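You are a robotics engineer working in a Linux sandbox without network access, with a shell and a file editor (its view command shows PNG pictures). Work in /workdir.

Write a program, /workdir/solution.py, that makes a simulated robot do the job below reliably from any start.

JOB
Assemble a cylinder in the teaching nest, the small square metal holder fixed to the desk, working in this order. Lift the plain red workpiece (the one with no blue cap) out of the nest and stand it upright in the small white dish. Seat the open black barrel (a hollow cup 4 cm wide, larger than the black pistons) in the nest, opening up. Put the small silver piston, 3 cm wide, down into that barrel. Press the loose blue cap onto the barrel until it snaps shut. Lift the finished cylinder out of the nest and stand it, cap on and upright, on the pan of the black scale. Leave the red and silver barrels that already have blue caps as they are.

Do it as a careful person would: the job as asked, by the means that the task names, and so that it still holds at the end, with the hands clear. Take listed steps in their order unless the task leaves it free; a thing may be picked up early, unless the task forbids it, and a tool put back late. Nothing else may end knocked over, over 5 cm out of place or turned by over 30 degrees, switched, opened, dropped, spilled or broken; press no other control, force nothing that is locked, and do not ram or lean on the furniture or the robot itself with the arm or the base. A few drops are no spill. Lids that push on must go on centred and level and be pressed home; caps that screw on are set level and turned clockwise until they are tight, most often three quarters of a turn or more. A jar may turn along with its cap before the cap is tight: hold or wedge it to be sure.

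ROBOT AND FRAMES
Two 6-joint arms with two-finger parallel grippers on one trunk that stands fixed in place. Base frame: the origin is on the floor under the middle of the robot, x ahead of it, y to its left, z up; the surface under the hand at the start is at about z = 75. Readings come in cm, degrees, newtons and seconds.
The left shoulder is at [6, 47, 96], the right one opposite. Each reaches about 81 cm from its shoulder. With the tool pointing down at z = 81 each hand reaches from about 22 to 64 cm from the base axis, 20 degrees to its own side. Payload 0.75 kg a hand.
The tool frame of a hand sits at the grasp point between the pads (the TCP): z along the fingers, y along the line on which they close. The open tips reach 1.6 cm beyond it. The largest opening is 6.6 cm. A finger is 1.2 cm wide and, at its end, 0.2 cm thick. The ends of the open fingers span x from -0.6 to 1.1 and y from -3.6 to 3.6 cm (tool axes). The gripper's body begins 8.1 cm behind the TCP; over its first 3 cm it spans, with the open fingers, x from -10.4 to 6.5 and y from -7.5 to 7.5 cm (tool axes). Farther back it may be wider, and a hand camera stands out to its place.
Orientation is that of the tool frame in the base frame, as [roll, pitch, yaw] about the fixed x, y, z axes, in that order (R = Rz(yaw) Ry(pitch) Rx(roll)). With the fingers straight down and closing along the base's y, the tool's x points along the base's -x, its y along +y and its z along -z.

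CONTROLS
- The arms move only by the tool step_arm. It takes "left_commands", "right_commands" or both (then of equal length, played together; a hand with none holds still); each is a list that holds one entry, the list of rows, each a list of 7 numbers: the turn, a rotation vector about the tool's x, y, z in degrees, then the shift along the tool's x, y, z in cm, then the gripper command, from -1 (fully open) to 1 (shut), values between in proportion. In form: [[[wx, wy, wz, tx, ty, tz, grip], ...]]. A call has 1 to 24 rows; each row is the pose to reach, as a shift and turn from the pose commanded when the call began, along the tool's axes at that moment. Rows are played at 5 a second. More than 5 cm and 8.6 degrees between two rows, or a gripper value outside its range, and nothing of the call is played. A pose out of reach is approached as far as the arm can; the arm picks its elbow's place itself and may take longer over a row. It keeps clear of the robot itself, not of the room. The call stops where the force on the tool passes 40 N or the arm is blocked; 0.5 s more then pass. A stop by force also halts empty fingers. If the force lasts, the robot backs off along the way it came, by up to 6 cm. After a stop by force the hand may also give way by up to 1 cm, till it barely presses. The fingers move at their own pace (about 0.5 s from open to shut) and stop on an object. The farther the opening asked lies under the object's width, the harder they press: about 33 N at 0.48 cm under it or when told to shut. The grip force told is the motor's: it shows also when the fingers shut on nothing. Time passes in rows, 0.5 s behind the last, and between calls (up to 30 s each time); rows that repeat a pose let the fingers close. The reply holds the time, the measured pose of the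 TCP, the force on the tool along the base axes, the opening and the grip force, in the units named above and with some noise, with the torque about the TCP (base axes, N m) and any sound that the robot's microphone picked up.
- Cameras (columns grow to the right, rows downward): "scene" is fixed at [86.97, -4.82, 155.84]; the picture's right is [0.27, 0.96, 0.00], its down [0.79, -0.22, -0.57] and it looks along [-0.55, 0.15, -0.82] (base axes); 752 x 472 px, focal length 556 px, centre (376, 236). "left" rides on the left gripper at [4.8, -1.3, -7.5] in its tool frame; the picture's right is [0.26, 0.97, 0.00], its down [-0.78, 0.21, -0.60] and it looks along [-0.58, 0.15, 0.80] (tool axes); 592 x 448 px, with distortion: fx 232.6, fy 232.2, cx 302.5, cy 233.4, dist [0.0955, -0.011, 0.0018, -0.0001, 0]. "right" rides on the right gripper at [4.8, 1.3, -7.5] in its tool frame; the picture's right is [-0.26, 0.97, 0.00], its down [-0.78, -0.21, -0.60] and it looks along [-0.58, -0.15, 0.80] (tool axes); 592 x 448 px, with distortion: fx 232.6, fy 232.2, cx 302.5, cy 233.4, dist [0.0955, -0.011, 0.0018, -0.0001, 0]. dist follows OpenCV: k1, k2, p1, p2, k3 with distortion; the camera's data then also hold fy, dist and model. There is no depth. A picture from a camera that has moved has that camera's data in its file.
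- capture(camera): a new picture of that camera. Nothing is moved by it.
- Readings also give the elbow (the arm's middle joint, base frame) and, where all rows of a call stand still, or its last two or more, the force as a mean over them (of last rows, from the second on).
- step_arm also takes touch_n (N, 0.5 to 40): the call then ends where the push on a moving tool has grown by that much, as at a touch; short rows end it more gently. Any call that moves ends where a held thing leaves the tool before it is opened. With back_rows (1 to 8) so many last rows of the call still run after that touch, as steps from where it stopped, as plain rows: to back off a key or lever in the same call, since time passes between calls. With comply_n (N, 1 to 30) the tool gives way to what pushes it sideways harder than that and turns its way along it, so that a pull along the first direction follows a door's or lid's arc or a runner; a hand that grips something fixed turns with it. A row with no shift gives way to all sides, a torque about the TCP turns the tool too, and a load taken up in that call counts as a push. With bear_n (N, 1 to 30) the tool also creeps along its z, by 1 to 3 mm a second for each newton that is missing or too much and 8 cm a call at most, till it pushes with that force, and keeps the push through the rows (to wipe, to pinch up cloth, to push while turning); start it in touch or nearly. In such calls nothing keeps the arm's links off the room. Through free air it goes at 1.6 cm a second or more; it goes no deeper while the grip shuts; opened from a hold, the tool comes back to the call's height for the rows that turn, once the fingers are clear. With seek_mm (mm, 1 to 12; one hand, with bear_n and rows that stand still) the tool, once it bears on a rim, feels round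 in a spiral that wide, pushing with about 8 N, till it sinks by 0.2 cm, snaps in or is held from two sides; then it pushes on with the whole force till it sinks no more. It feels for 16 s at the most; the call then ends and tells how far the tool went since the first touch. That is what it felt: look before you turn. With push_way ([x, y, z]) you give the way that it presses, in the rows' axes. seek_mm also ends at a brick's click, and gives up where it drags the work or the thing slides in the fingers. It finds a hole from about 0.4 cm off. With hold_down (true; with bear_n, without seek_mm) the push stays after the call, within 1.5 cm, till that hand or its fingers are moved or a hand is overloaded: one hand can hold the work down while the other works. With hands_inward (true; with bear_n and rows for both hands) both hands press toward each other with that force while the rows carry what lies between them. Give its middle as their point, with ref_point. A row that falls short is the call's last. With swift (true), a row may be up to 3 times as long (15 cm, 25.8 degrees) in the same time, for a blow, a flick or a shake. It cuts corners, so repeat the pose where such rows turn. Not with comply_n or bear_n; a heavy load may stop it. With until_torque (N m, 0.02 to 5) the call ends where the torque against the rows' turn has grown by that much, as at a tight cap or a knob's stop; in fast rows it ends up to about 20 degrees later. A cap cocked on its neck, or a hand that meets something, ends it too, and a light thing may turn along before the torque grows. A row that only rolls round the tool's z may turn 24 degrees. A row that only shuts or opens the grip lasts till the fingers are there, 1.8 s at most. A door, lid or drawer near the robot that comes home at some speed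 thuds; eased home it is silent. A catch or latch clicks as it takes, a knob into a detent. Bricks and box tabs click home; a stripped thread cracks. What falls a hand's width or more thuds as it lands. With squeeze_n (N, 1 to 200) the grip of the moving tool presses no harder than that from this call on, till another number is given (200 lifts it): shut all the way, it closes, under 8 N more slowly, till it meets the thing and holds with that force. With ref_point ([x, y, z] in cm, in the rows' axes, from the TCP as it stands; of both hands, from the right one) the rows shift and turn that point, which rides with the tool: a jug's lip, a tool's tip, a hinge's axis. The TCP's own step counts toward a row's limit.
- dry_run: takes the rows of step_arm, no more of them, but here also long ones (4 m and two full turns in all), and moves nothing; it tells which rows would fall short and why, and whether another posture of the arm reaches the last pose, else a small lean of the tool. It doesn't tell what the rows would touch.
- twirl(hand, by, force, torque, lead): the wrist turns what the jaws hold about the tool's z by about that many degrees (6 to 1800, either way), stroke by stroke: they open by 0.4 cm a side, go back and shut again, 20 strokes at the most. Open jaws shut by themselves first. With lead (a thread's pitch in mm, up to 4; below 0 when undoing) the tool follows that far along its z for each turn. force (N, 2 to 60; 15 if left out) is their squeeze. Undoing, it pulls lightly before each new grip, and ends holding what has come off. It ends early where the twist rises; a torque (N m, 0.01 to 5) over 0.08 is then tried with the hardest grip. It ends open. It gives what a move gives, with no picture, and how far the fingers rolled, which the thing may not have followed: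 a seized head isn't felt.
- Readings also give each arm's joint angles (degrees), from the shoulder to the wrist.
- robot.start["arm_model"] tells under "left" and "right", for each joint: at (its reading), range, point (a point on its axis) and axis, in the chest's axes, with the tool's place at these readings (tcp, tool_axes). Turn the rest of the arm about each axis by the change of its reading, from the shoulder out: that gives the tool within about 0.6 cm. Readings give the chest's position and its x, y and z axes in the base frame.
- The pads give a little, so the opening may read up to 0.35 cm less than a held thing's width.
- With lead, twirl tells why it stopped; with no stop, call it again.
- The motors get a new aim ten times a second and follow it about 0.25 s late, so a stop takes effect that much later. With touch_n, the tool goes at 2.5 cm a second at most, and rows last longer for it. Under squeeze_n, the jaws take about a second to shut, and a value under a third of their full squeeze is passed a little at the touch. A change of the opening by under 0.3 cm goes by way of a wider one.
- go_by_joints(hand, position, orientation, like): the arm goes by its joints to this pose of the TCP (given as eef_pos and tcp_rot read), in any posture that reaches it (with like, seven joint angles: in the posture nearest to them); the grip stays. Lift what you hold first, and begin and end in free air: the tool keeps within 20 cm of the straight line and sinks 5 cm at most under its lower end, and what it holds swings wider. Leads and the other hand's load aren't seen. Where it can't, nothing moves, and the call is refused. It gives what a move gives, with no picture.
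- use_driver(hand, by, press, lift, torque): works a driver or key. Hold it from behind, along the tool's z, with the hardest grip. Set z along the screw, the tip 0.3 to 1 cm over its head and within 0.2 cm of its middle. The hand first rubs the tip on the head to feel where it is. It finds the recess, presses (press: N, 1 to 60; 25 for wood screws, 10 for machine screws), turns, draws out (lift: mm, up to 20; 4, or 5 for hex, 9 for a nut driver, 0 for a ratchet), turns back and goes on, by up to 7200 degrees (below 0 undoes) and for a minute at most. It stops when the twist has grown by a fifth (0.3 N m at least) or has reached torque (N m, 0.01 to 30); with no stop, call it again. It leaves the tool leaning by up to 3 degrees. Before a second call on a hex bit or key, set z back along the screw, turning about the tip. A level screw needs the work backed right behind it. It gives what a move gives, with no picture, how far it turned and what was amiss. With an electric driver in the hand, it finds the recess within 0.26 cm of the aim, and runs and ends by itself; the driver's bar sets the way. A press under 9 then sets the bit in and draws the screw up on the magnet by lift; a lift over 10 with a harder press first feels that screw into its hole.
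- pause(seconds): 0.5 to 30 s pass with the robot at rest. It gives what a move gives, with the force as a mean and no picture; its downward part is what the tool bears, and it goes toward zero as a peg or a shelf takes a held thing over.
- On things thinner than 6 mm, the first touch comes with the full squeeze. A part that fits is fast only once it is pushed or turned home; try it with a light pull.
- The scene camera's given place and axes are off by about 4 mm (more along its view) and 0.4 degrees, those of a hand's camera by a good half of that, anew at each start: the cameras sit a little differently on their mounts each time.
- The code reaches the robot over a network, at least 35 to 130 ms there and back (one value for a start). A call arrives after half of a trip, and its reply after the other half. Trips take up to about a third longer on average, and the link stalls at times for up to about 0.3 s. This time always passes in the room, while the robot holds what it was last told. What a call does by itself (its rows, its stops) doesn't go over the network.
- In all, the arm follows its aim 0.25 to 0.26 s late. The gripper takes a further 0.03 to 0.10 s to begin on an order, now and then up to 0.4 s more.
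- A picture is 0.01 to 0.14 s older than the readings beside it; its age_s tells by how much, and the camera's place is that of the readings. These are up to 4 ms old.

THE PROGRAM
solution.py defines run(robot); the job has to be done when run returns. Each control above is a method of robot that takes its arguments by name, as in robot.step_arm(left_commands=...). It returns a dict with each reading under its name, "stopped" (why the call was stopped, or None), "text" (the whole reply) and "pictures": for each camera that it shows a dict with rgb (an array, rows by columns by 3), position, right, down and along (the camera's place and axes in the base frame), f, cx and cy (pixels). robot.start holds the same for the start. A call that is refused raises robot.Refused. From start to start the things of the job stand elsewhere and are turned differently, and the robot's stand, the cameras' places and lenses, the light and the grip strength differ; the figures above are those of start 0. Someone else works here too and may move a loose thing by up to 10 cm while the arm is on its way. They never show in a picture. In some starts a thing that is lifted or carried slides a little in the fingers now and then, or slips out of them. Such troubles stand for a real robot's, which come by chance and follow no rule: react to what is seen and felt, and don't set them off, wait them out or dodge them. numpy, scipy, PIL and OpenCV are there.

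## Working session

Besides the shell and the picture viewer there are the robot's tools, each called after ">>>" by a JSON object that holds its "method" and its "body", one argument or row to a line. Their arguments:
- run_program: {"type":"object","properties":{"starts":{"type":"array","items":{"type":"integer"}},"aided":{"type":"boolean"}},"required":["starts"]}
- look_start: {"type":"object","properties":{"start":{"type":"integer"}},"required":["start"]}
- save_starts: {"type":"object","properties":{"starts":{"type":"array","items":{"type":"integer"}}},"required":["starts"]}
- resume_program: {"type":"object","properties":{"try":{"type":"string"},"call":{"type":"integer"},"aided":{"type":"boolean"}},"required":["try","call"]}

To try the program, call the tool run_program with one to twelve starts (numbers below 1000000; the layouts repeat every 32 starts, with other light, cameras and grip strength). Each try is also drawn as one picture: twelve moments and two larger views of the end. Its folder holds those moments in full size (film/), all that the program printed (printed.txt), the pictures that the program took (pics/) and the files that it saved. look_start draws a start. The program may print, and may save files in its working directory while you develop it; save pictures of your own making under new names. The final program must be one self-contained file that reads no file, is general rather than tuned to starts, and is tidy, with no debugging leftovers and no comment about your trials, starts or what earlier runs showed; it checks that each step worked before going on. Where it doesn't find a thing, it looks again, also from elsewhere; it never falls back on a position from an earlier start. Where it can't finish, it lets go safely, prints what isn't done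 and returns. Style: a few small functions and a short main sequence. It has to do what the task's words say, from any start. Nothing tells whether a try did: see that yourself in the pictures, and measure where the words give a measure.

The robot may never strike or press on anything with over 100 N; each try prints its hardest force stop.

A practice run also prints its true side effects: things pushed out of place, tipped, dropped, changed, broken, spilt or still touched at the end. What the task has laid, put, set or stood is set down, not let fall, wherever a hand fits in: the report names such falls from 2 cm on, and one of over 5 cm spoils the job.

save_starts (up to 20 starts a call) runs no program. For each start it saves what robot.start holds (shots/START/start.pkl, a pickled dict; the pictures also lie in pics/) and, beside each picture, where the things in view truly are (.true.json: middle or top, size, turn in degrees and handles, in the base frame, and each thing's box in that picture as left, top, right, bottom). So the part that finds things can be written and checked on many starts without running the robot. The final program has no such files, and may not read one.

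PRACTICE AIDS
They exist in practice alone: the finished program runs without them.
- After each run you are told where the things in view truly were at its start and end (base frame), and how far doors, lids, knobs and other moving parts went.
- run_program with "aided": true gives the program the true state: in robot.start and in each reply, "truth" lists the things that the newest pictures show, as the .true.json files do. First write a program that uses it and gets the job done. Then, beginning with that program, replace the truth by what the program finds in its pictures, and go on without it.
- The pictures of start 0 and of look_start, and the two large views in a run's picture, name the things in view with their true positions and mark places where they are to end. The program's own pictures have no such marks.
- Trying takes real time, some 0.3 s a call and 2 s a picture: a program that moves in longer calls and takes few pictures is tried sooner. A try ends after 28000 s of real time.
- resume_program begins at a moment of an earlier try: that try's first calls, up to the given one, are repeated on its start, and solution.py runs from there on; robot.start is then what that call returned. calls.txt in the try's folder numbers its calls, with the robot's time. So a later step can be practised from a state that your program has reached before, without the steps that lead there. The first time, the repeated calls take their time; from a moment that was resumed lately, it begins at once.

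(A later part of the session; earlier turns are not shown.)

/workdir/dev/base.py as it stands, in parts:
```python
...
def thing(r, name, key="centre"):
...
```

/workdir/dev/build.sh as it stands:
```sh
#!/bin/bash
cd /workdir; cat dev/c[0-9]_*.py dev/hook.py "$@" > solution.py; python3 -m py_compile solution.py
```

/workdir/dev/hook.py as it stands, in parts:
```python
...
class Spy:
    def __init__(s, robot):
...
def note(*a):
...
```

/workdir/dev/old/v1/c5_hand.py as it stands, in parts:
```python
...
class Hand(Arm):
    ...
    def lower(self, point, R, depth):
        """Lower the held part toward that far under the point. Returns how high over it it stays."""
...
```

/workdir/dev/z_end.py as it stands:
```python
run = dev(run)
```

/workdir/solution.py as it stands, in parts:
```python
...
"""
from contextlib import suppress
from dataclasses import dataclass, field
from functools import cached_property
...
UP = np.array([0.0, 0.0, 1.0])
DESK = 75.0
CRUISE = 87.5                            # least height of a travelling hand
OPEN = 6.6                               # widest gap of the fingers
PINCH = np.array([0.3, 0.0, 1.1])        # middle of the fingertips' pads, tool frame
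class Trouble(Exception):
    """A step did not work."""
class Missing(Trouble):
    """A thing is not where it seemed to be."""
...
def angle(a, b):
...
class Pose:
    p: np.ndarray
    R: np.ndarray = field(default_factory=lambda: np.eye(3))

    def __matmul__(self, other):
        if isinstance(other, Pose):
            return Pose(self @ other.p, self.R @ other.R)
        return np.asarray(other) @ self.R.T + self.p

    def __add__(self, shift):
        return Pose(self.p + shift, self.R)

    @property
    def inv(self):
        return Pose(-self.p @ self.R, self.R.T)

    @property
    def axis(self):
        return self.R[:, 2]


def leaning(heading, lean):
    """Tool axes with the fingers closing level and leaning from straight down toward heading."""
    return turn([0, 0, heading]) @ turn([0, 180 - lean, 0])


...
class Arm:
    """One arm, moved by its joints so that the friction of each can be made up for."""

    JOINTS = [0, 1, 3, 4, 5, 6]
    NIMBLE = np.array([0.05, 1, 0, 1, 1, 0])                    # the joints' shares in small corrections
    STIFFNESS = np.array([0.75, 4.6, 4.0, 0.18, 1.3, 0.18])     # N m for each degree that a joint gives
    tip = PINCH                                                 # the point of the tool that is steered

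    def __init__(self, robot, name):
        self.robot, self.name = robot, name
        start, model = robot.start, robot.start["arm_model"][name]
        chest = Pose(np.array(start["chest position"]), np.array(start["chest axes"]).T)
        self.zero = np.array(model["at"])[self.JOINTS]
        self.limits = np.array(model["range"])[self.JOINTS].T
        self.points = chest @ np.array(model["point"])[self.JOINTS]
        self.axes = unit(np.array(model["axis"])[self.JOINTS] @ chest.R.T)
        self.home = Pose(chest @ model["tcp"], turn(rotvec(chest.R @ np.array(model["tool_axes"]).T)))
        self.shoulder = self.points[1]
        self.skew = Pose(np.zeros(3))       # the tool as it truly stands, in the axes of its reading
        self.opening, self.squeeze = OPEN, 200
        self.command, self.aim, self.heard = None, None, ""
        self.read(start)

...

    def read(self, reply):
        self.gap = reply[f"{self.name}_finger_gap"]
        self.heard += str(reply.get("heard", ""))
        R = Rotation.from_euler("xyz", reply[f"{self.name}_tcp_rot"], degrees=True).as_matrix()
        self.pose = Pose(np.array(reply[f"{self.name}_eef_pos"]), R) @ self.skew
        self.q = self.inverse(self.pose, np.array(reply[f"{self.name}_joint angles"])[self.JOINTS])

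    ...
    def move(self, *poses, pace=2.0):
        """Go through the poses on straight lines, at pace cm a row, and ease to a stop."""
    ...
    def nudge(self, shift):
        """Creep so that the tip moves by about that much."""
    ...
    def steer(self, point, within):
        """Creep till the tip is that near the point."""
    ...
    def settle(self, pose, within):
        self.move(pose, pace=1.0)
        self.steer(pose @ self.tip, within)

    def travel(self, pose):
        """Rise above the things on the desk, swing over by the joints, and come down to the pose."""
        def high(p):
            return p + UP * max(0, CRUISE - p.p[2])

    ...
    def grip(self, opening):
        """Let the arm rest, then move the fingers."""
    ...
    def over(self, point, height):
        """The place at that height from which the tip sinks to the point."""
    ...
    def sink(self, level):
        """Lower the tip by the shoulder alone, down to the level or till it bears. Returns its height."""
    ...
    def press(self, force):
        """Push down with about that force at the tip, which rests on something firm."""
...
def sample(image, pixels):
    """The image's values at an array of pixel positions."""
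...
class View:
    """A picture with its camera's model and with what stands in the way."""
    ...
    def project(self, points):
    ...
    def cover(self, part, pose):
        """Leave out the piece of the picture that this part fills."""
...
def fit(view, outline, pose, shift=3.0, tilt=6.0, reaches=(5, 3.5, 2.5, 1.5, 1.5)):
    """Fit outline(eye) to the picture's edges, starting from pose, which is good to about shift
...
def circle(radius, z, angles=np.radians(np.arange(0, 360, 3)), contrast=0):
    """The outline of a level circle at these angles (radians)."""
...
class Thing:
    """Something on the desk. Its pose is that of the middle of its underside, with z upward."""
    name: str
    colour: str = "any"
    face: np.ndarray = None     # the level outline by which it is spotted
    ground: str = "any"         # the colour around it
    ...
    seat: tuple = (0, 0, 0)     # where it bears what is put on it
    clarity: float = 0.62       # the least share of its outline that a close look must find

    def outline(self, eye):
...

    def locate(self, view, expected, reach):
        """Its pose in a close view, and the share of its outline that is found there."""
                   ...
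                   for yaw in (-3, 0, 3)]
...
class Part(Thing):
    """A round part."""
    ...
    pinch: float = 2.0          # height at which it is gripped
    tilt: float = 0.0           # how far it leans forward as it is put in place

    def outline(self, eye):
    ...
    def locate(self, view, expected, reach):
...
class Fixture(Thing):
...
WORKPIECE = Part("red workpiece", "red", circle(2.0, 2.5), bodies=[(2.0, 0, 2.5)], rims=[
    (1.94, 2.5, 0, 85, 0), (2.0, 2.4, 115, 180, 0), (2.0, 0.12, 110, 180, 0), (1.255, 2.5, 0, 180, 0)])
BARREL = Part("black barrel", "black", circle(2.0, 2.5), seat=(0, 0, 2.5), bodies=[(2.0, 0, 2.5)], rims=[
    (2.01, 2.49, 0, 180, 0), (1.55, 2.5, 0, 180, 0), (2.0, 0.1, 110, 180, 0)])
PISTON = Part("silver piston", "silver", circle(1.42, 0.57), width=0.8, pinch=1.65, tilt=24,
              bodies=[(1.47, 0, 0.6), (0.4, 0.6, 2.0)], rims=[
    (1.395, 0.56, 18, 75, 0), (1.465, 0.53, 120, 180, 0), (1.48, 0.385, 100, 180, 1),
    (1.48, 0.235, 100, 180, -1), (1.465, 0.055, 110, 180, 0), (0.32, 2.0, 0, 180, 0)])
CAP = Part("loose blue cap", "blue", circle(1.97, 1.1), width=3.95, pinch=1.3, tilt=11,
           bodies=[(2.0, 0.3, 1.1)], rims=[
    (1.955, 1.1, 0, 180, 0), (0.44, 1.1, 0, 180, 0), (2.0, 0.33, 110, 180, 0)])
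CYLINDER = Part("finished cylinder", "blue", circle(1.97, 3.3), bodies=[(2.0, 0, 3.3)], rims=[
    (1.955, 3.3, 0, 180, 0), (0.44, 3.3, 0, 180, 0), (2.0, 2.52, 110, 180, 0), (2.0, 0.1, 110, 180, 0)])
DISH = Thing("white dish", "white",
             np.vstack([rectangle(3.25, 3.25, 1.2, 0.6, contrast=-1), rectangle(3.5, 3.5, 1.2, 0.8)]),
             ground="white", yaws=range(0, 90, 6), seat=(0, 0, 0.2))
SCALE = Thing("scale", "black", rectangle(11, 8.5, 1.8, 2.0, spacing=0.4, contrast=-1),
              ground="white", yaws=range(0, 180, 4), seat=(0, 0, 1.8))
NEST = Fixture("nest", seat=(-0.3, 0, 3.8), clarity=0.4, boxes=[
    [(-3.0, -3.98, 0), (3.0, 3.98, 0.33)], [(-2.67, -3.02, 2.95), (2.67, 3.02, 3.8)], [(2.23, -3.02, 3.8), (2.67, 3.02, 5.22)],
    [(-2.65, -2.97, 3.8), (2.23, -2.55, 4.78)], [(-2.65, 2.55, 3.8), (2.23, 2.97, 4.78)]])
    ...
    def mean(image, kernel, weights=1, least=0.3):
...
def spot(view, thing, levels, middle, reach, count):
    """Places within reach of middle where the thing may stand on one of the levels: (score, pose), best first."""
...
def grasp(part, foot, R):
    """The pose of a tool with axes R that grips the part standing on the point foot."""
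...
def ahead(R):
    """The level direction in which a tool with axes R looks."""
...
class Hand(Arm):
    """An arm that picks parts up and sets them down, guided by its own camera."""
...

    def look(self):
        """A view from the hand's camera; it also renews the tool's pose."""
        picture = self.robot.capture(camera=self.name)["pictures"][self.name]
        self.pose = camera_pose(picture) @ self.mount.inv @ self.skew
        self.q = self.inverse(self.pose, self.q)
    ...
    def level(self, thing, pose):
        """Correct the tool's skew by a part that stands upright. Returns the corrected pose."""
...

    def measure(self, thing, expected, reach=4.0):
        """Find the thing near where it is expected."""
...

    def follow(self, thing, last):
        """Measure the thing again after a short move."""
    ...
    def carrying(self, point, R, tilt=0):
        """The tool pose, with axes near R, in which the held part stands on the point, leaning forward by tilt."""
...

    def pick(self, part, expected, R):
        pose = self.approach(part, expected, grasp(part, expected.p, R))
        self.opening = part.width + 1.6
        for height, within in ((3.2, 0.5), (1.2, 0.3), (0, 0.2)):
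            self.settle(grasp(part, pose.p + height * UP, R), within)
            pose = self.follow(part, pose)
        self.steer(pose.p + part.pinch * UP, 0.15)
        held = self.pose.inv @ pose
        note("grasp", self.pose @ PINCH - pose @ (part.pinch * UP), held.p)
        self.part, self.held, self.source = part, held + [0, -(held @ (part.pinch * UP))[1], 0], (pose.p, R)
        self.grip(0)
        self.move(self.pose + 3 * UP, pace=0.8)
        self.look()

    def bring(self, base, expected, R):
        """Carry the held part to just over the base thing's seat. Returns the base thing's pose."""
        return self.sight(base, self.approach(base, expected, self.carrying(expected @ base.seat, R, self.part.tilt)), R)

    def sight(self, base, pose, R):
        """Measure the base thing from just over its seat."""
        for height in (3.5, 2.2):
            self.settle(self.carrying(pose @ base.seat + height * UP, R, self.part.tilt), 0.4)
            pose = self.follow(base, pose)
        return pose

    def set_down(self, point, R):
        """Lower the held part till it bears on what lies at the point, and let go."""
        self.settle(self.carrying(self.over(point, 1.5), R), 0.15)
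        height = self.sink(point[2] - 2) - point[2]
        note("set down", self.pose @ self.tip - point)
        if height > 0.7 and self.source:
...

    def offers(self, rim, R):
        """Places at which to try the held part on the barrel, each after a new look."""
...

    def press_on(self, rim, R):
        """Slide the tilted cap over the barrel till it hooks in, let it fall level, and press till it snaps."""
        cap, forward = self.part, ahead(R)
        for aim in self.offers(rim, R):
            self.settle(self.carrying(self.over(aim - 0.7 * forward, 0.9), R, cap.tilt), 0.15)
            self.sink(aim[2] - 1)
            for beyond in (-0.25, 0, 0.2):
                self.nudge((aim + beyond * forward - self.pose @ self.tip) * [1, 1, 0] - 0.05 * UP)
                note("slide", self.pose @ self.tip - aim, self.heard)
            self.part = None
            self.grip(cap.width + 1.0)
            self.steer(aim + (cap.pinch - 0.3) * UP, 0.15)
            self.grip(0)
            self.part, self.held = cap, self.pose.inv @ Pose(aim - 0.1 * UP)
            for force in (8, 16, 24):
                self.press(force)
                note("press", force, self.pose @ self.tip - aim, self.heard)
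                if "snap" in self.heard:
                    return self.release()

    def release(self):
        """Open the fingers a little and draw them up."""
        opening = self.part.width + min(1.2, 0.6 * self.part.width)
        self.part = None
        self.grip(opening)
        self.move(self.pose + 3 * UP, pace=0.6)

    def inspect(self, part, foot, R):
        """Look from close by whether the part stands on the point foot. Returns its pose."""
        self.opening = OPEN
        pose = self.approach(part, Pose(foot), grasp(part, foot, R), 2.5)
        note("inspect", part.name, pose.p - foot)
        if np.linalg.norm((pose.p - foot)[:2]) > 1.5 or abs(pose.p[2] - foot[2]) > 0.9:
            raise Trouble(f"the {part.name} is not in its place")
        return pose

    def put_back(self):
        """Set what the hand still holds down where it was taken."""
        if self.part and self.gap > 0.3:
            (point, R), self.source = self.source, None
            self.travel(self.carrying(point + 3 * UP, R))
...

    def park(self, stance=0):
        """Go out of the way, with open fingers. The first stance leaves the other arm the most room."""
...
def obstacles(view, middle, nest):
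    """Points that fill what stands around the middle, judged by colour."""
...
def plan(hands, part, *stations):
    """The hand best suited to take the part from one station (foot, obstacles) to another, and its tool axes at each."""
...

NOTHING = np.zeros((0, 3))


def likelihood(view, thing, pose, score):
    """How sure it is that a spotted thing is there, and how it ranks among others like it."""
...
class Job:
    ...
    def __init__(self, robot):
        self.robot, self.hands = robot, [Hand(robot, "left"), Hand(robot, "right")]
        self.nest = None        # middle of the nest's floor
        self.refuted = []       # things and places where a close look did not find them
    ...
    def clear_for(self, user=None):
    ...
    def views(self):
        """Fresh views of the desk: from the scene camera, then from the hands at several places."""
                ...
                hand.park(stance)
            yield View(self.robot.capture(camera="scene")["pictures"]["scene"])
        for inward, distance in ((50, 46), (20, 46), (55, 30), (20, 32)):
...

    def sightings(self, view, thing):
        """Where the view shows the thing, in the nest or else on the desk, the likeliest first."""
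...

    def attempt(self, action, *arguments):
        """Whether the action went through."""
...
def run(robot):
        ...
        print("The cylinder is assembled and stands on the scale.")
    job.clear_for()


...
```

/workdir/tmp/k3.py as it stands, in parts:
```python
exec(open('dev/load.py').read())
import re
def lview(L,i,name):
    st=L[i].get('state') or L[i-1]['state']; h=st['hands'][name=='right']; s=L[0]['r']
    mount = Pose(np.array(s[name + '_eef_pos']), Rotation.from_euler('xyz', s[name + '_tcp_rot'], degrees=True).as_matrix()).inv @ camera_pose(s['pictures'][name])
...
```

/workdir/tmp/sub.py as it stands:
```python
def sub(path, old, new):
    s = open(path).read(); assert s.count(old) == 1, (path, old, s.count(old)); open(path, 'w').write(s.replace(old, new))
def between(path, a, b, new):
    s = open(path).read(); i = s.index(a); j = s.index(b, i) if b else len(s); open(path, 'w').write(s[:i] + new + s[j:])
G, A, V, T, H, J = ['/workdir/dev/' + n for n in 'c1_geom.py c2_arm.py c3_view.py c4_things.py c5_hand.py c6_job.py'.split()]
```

```bash
cd /workdir && cp -r dev/c[1-6]_*.py dev/old/ && python3 - <<'E'
exec(open('/workdir/tmp/sub.py').read())
# geometry
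sub(G, "from contextlib import suppress\n", "import re\nfrom contextlib import suppress\n")
sub(G, "CRUISE = 87.5                            # least height of a travelling hand\n", "")
# arm
sub(A, "    tip = PINCH                                                 # the point of the tool that is steered\n",
       "    tip = PINCH                                                 # the point of the tool that is steered\n"
       "    cruise = 87.5                                               # the least height at which it travels\n")
sub(A, "def __init__(self, robot, name):\n        self.robot, self.name = robot, name", "def __init__(self, robot, name, sounds):\n        self.robot, self.name, self.sounds = robot, name, sounds")
sub(A, '''        self.opening, self.squeeze = OPEN, 200
        self.command, self.aim, self.heard = None, None, ""
''', '''        self.opening, self.squeeze, self.command, self.aim = OPEN, 200, None, None
''')
sub(A, '''        self.heard += str(reply.get("heard", ""))
''', '''        self.hear(reply)
''')
sub(A, '''    def read(self, reply):''', '''    def hear(self, reply):
        self.sounds += re.findall("snap|pop", str(reply.get("heard")))
        return reply

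    def read(self, reply):''')
sub(A, "max(0, CRUISE - p.p[2])", "max(0, self.cruise - p.p[2])")
# things
sub(T, "    clarity: float = 0.62       # the least share of its outline that a close look must find\n",
       "    room: float = 2.0           # how far from the seat that may stand\n"
       "    clarity: float = 0.62       # the least share of its outline that a close look must find\n")
sub(T, "    tilt: float = 0.0           # how far it leans forward as it is put in place\n",
       "    squeeze: float = 200.0      # the most force of that grip, N\n"
       "    tilt: float = 0.0           # how far it leans forward as it is put in place\n")
sub(T, '''CYLINDER = Part("finished cylinder", "blue", circle(1.97, 3.3), bodies=[(2.0, 0, 3.3)], rims=[''',
       '''UNDER_CAP = Part("barrel under a cap", bodies=[(2.0, -2.2, 0)], rims=[(2.0, -2.1, 110, 180, 0)])
CYLINDER = Part("finished cylinder", "blue", circle(1.97, 3.3), squeeze=12, bodies=[(2.0, 0, 3.3)], rims=[''')
sub(T, "yaws=range(0, 180, 4), seat=(0, 0, 1.8))", "yaws=range(0, 180, 4), seat=(0, 0, 1.8), room=4.5)")
sub(T, "seat=(-0.3, 0, 3.8)", "seat=(-0.45, 0, 3.8)")
# hand
sub(H, '''    def __init__(self, robot, name):
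        super().__init__(robot, name)''', '''    def __init__(self, robot, name, sounds):
        super().__init__(robot, name, sounds)''')
sub(H, '''    def look(self):
        """A view from the hand's camera; it also renews the tool's pose."""
        picture = self.robot.capture(camera=self.name)["pictures"][self.name]
''', '''    @property
    def cruise(self):
        return 83.5 if self.part else 87.5

    @property
    def snapped(self):
        """Whether the cap has snapped shut and has not popped open since."""
        return self.sounds[-1:] == ["snap"]

    def look(self):
        """A view from the hand's camera; it also renews the tool's pose."""
        picture = self.hear(self.robot.capture(camera=self.name))["pictures"][self.name]
''')
between(H, "    def measure(self", "    def follow(self", '''    def measure(self, thing, expected, reach):
        """Find the thing near where it is expected."""
        view = self.look()
        pose, share = thing.locate(view, expected, reach)
        note(self.name, "measure", thing.name, pose.p, np.degrees(pose.axis[:2]), share)
        if share < thing.clarity or angle(pose.axis, UP) > 12 or abs(pose.p[2] - expected.p[2]) > 1.3:
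            raise Missing(thing, expected)
        if thing is CAP and pose.p[2] < DESK + 4 and fit(view, UNDER_CAP.outline, pose, 0.05, 1, (2.5, 1.5))[1] > 0.48:
            raise Missing(thing, expected)
        return self.level(thing, pose)

    def approach(self, thing, expected, point, R, reach=4.0):
        """Measure the thing from where the point shows beyond the fingertips and what they hold."""
        near, far = ([4.0, 0, 6.8], [3.9, 0, 11]) if self.part else ([1.1, 0, 6.6], [0.5, 0, 10.6])
        self.travel(Pose(point - R @ near, R))
        try:
            return self.measure(thing, expected, reach)
        except Missing:
            self.move(Pose(point - R @ far, R))
            return self.measure(thing, expected, 1.5 * reach)

''')
between(H, "    def pick(self", "    def sight(self", '''    def pick(self, part, expected, R):
        pose = self.approach(part, expected, expected.p + part.pinch * UP, R)
        self.opening = part.width + 1.6
        for height, within in ((3.2, 0.5), (1.2, 0.3), (0, 0.2)):
            self.settle(grasp(part, pose.p + height * UP, R), within)
            pose = self.follow(part, pose)
        self.steer(pose.p + part.pinch * UP, 0.15)
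        note("grasp", self.pose @ PINCH - pose @ (part.pinch * UP))
        self.take(part, pose)
        if part is CYLINDER and not self.snapped:
            self.shut(pose @ BARREL.seat, R)
            self.release()
            raise Trouble("the cap had to be pressed on again")
        self.source = pose.p, R
        self.move(self.pose + 3 * UP, pace=0.8)
        self.look()

    def take(self, part, pose):
        """Close the fingers on the part, which centres it between them."""
        held = self.pose.inv @ pose
        self.part, self.held, self.squeeze = part, held + [0, -(held @ (part.pinch * UP))[1], 0], part.squeeze
        self.grip(0)

    def bring(self, base, expected, R):
        """Carry the held part to just over the base thing's seat. Returns the base thing's pose."""
        seat = expected @ base.seat
        pose = self.approach(base, expected, seat, self.carrying(seat, R, self.part.tilt).R)
        return pose if base is SCALE else self.sight(base, pose, R)

''')
between(H, "    def set_down(self", "    def offers(self", '''    def lower(self, point, R):
        """Lower the held part till it bears. Returns how high over the point that is."""
        self.settle(self.carrying(self.over(point, 1.5), R), 0.15)
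        height = self.sink(point[2] - 2) - point[2]
        note("set down", self.pose @ self.tip - point)
        return height

    def set_down(self, point, R):
        if self.lower(point, R) > (1.3 if self.part is CYLINDER else 0.7):
            raise Trouble(f"the {self.part.name} does not go down")
        self.release()

''')
between(H, "    def press_on(self", "    def park(self", '''    def press_on(self, rim, R):
        """Slide the tilted cap over the barrel till it hooks in, and shut it."""
        forward = ahead(R)
        for aim in self.offers(rim, R):
            self.settle(self.carrying(self.over(aim - 0.7 * forward, 0.9), R, CAP.tilt), 0.15)
            self.sink(aim[2] - 1)
            for beyond in (-0.25, 0, 0.2):
                self.nudge((aim + beyond * forward - self.pose @ self.tip) * [1, 1, 0] - 0.05 * UP)
                note("slide", self.pose @ self.tip - aim, self.sounds)
            if self.shut(aim, R):
                return self.release()

    def shut(self, rim, R):
        """Let the cap fall level on the barrel's rim, grip it anew and press. Returns whether it snapped."""
        self.part = None
        self.grip(CAP.width + 1.0)
        self.steer(rim + (CAP.pinch - 0.3) * UP, 0.15)
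        self.take(CAP, Pose(rim - 0.1 * UP))
        for force in (8, 16, 24):
            if not self.snapped:
                self.press(force)
                note("press", force, self.pose @ self.tip - rim, self.sounds)
        return self.snapped

    def release(self):
        """Open the fingers a little and draw them up."""
        opening = self.part.width + min(1.2, 0.6 * self.part.width)
        self.part = None
        self.grip(opening)
        self.move(self.pose + 3 * UP, pace=0.6)

    def inspect(self, part, foot, R):
        """Look from close by whether the part stands on the point foot. Returns its pose."""
        self.put_back()
        pose = self.approach(part, Pose(foot), foot + part.pinch * UP, R, 2.5)
        note("inspect", part.name, pose.p - foot)
        if np.linalg.norm((pose.p - foot)[:2]) > 1.5:
            raise Trouble(f"the {part.name} is not in its place")
        return pose

    def put_back(self):
        """Set what the hand still holds down where it was taken, and open the fingers clear of everything."""
        if self.part and self.gap > 0.3:
            point, R = self.source
            self.move(self.pose + 2 * UP)
            self.travel(self.carrying(point + 3 * UP, R))
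            self.lower(point, R)
            self.release()
        self.part = None
        if self.pose.p[2] < 83:
            self.move(self.pose + (83.5 - self.pose.p[2]) * UP)
        self.opening = OPEN

''')
sub(H, '''        self.opening = OPEN
        if np.linalg.norm(self.pose.p - self.stances''', '''        self.put_back()
        if np.linalg.norm(self.pose.p - self.stances''')
sub(H, "        self.source = pose.p, R\n        self.move", "        self.move")
sub(H, "        self.take(part, pose)\n        if part", "        self.source = pose.p, R\n        self.take(part, pose)\n        if part")
# job
sub(J, '''        self.robot, self.hands = robot, [Hand(robot, "left"), Hand(robot, "right")]
''', '''        sounds = []
        self.robot, self.hands = robot, [Hand(robot, "left", sounds), Hand(robot, "right", sounds)]
''')
sub(J, '''yield View(self.robot.capture(camera="scene")["pictures"]["scene"])''', '''yield View(hand.hear(self.robot.capture(camera="scene"))["pictures"]["scene"])''')
between(J, "    def sightings(self", "    def attempt(self", '''    def sightings(self, view, thing, areas):
        """Where the view shows the thing, in one of the areas (middle, reach) or else on the desk, the likeliest first."""
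        for middle, reach in [*areas, (MIDDLE + 0.2 * UP, 40)]:
            places = [(*likelihood(view, thing, pose, score), pose) for score, pose in spot(view, thing, middle[2:], middle, reach, 6)
                      if not any(other is thing and np.linalg.norm(p - pose.p) < 2 for other, p in self.refuted)]
            note("sight", thing.name, [(round(float(a), 2), round(float(b), 2), p.p.round(1).tolist()) for a, b, p in places if a > 0.15])
            yield from (pose for sure, rank, pose in sorted(places, key=lambda place: -place[1]) if sure > 0.22)

    def find(self, thing, *areas):
        """The thing's pose and the obstacles around it."""
        for view in self.views():
            for pose in self.sightings(view, thing, areas):
                if pose.p[2] > DESK + 1:
                    return pose, NOTHING
                return pose, obstacles(view.cover(thing, pose) if isinstance(thing, Part) else view, pose.p, self.nest)
        self.refuted = []
        raise Trouble(f"the {thing.name} is not to be seen")

    def site(self, base):
        """The pose of what a part is put on, and the obstacles around it."""
        if self.nest is None:
            self.nest = self.find(WORKPIECE, (MIDDLE + NEST.seat[2] * UP, 40))[0].p
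        if base in (NEST, BARREL):
            return Pose(self.nest - (base is NEST) * NEST.seat[2] * UP), NOTHING
        return self.find(base)

    def carry(self, part, base, place):
        """One try at taking the part to the base thing."""
        site, around = self.site(base)
        areas = [(self.nest + 2.3 * (base is BARREL) * UP, 2.5)] + [(site @ base.seat, 10)] * (base is SCALE)
        source, near = self.find(part, *areas)
        hand, taking, giving = plan(self.hands, part, (source.p, near), (site @ base.seat, around))
        self.clear_for(hand)
        hand.pick(part, source, taking)
        self.delivery = hand, site, giving
        site = hand.bring(base, site, giving)
        self.delivery = hand, site, giving
        place(hand, site @ base.seat, giving)

    def confirm(self, part, base):
        """Raise Trouble unless the part is seen where its step puts it."""
        hand, site, R = self.delivery
        self.clear_for(hand)
        pose = hand.inspect({PISTON: BARREL, CAP: CYLINDER}.get(part, part), site.p if base is BARREL else site @ base.seat, R)
        if part in (CAP, CYLINDER) and not hand.snapped:
            raise Trouble("the cap has not snapped shut")
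        if part is PISTON:
            view = hand.look()
            inside = pose @ np.vstack([circle(radius, 1.0)[:, :3] for radius in (0.4, 0.7, 1.0)])
            light = np.percentile(sample(view.rgb, view.project(inside)).mean(1), 60)
            note("piston light", light)
            if light < 0.2:
                raise Trouble("the piston is not in the barrel")
        if base is NEST:
            self.nest = pose.p * [1, 1, 0] + self.nest[2] * UP
        if base is DISH:
            site, share = base.locate(hand.look().cover(part, pose), site, 4.0)
            note("base", base.name, share, pose.p - site @ base.seat)
            if share < 0.8 * base.clarity:
                raise Missing(base, site)
        if base is SCALE:
            site = self.find(base)[0]
            note("base", base.name, pose.p - site @ base.seat)
        if base is not BARREL and np.linalg.norm((pose.p - site @ base.seat)[:2]) > base.room:
            raise Trouble(f"the {part.name} does not stand on the {base.name}")

''')
sub(J, "NOTHING = np.zeros((0, 3))\n", "MIDDLE = np.array([48, -2, DESK])       # of the space in which things are looked for\nNOTHING = np.zeros((0, 3))\n")
sub(J, "    job.clear_for()\n", "    job.attempt(job.clear_for)\n")
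E
grep -n "heard" dev/c*.py dev/hook.py; dev/build.sh dev/z_end.py && python3 -m pyflakes solution.py 2>/dev/null | head
```

```text
dev/c2_arm.py:68:        self.sounds += re.findall("snap|pop", str(reply.get("heard")))
```

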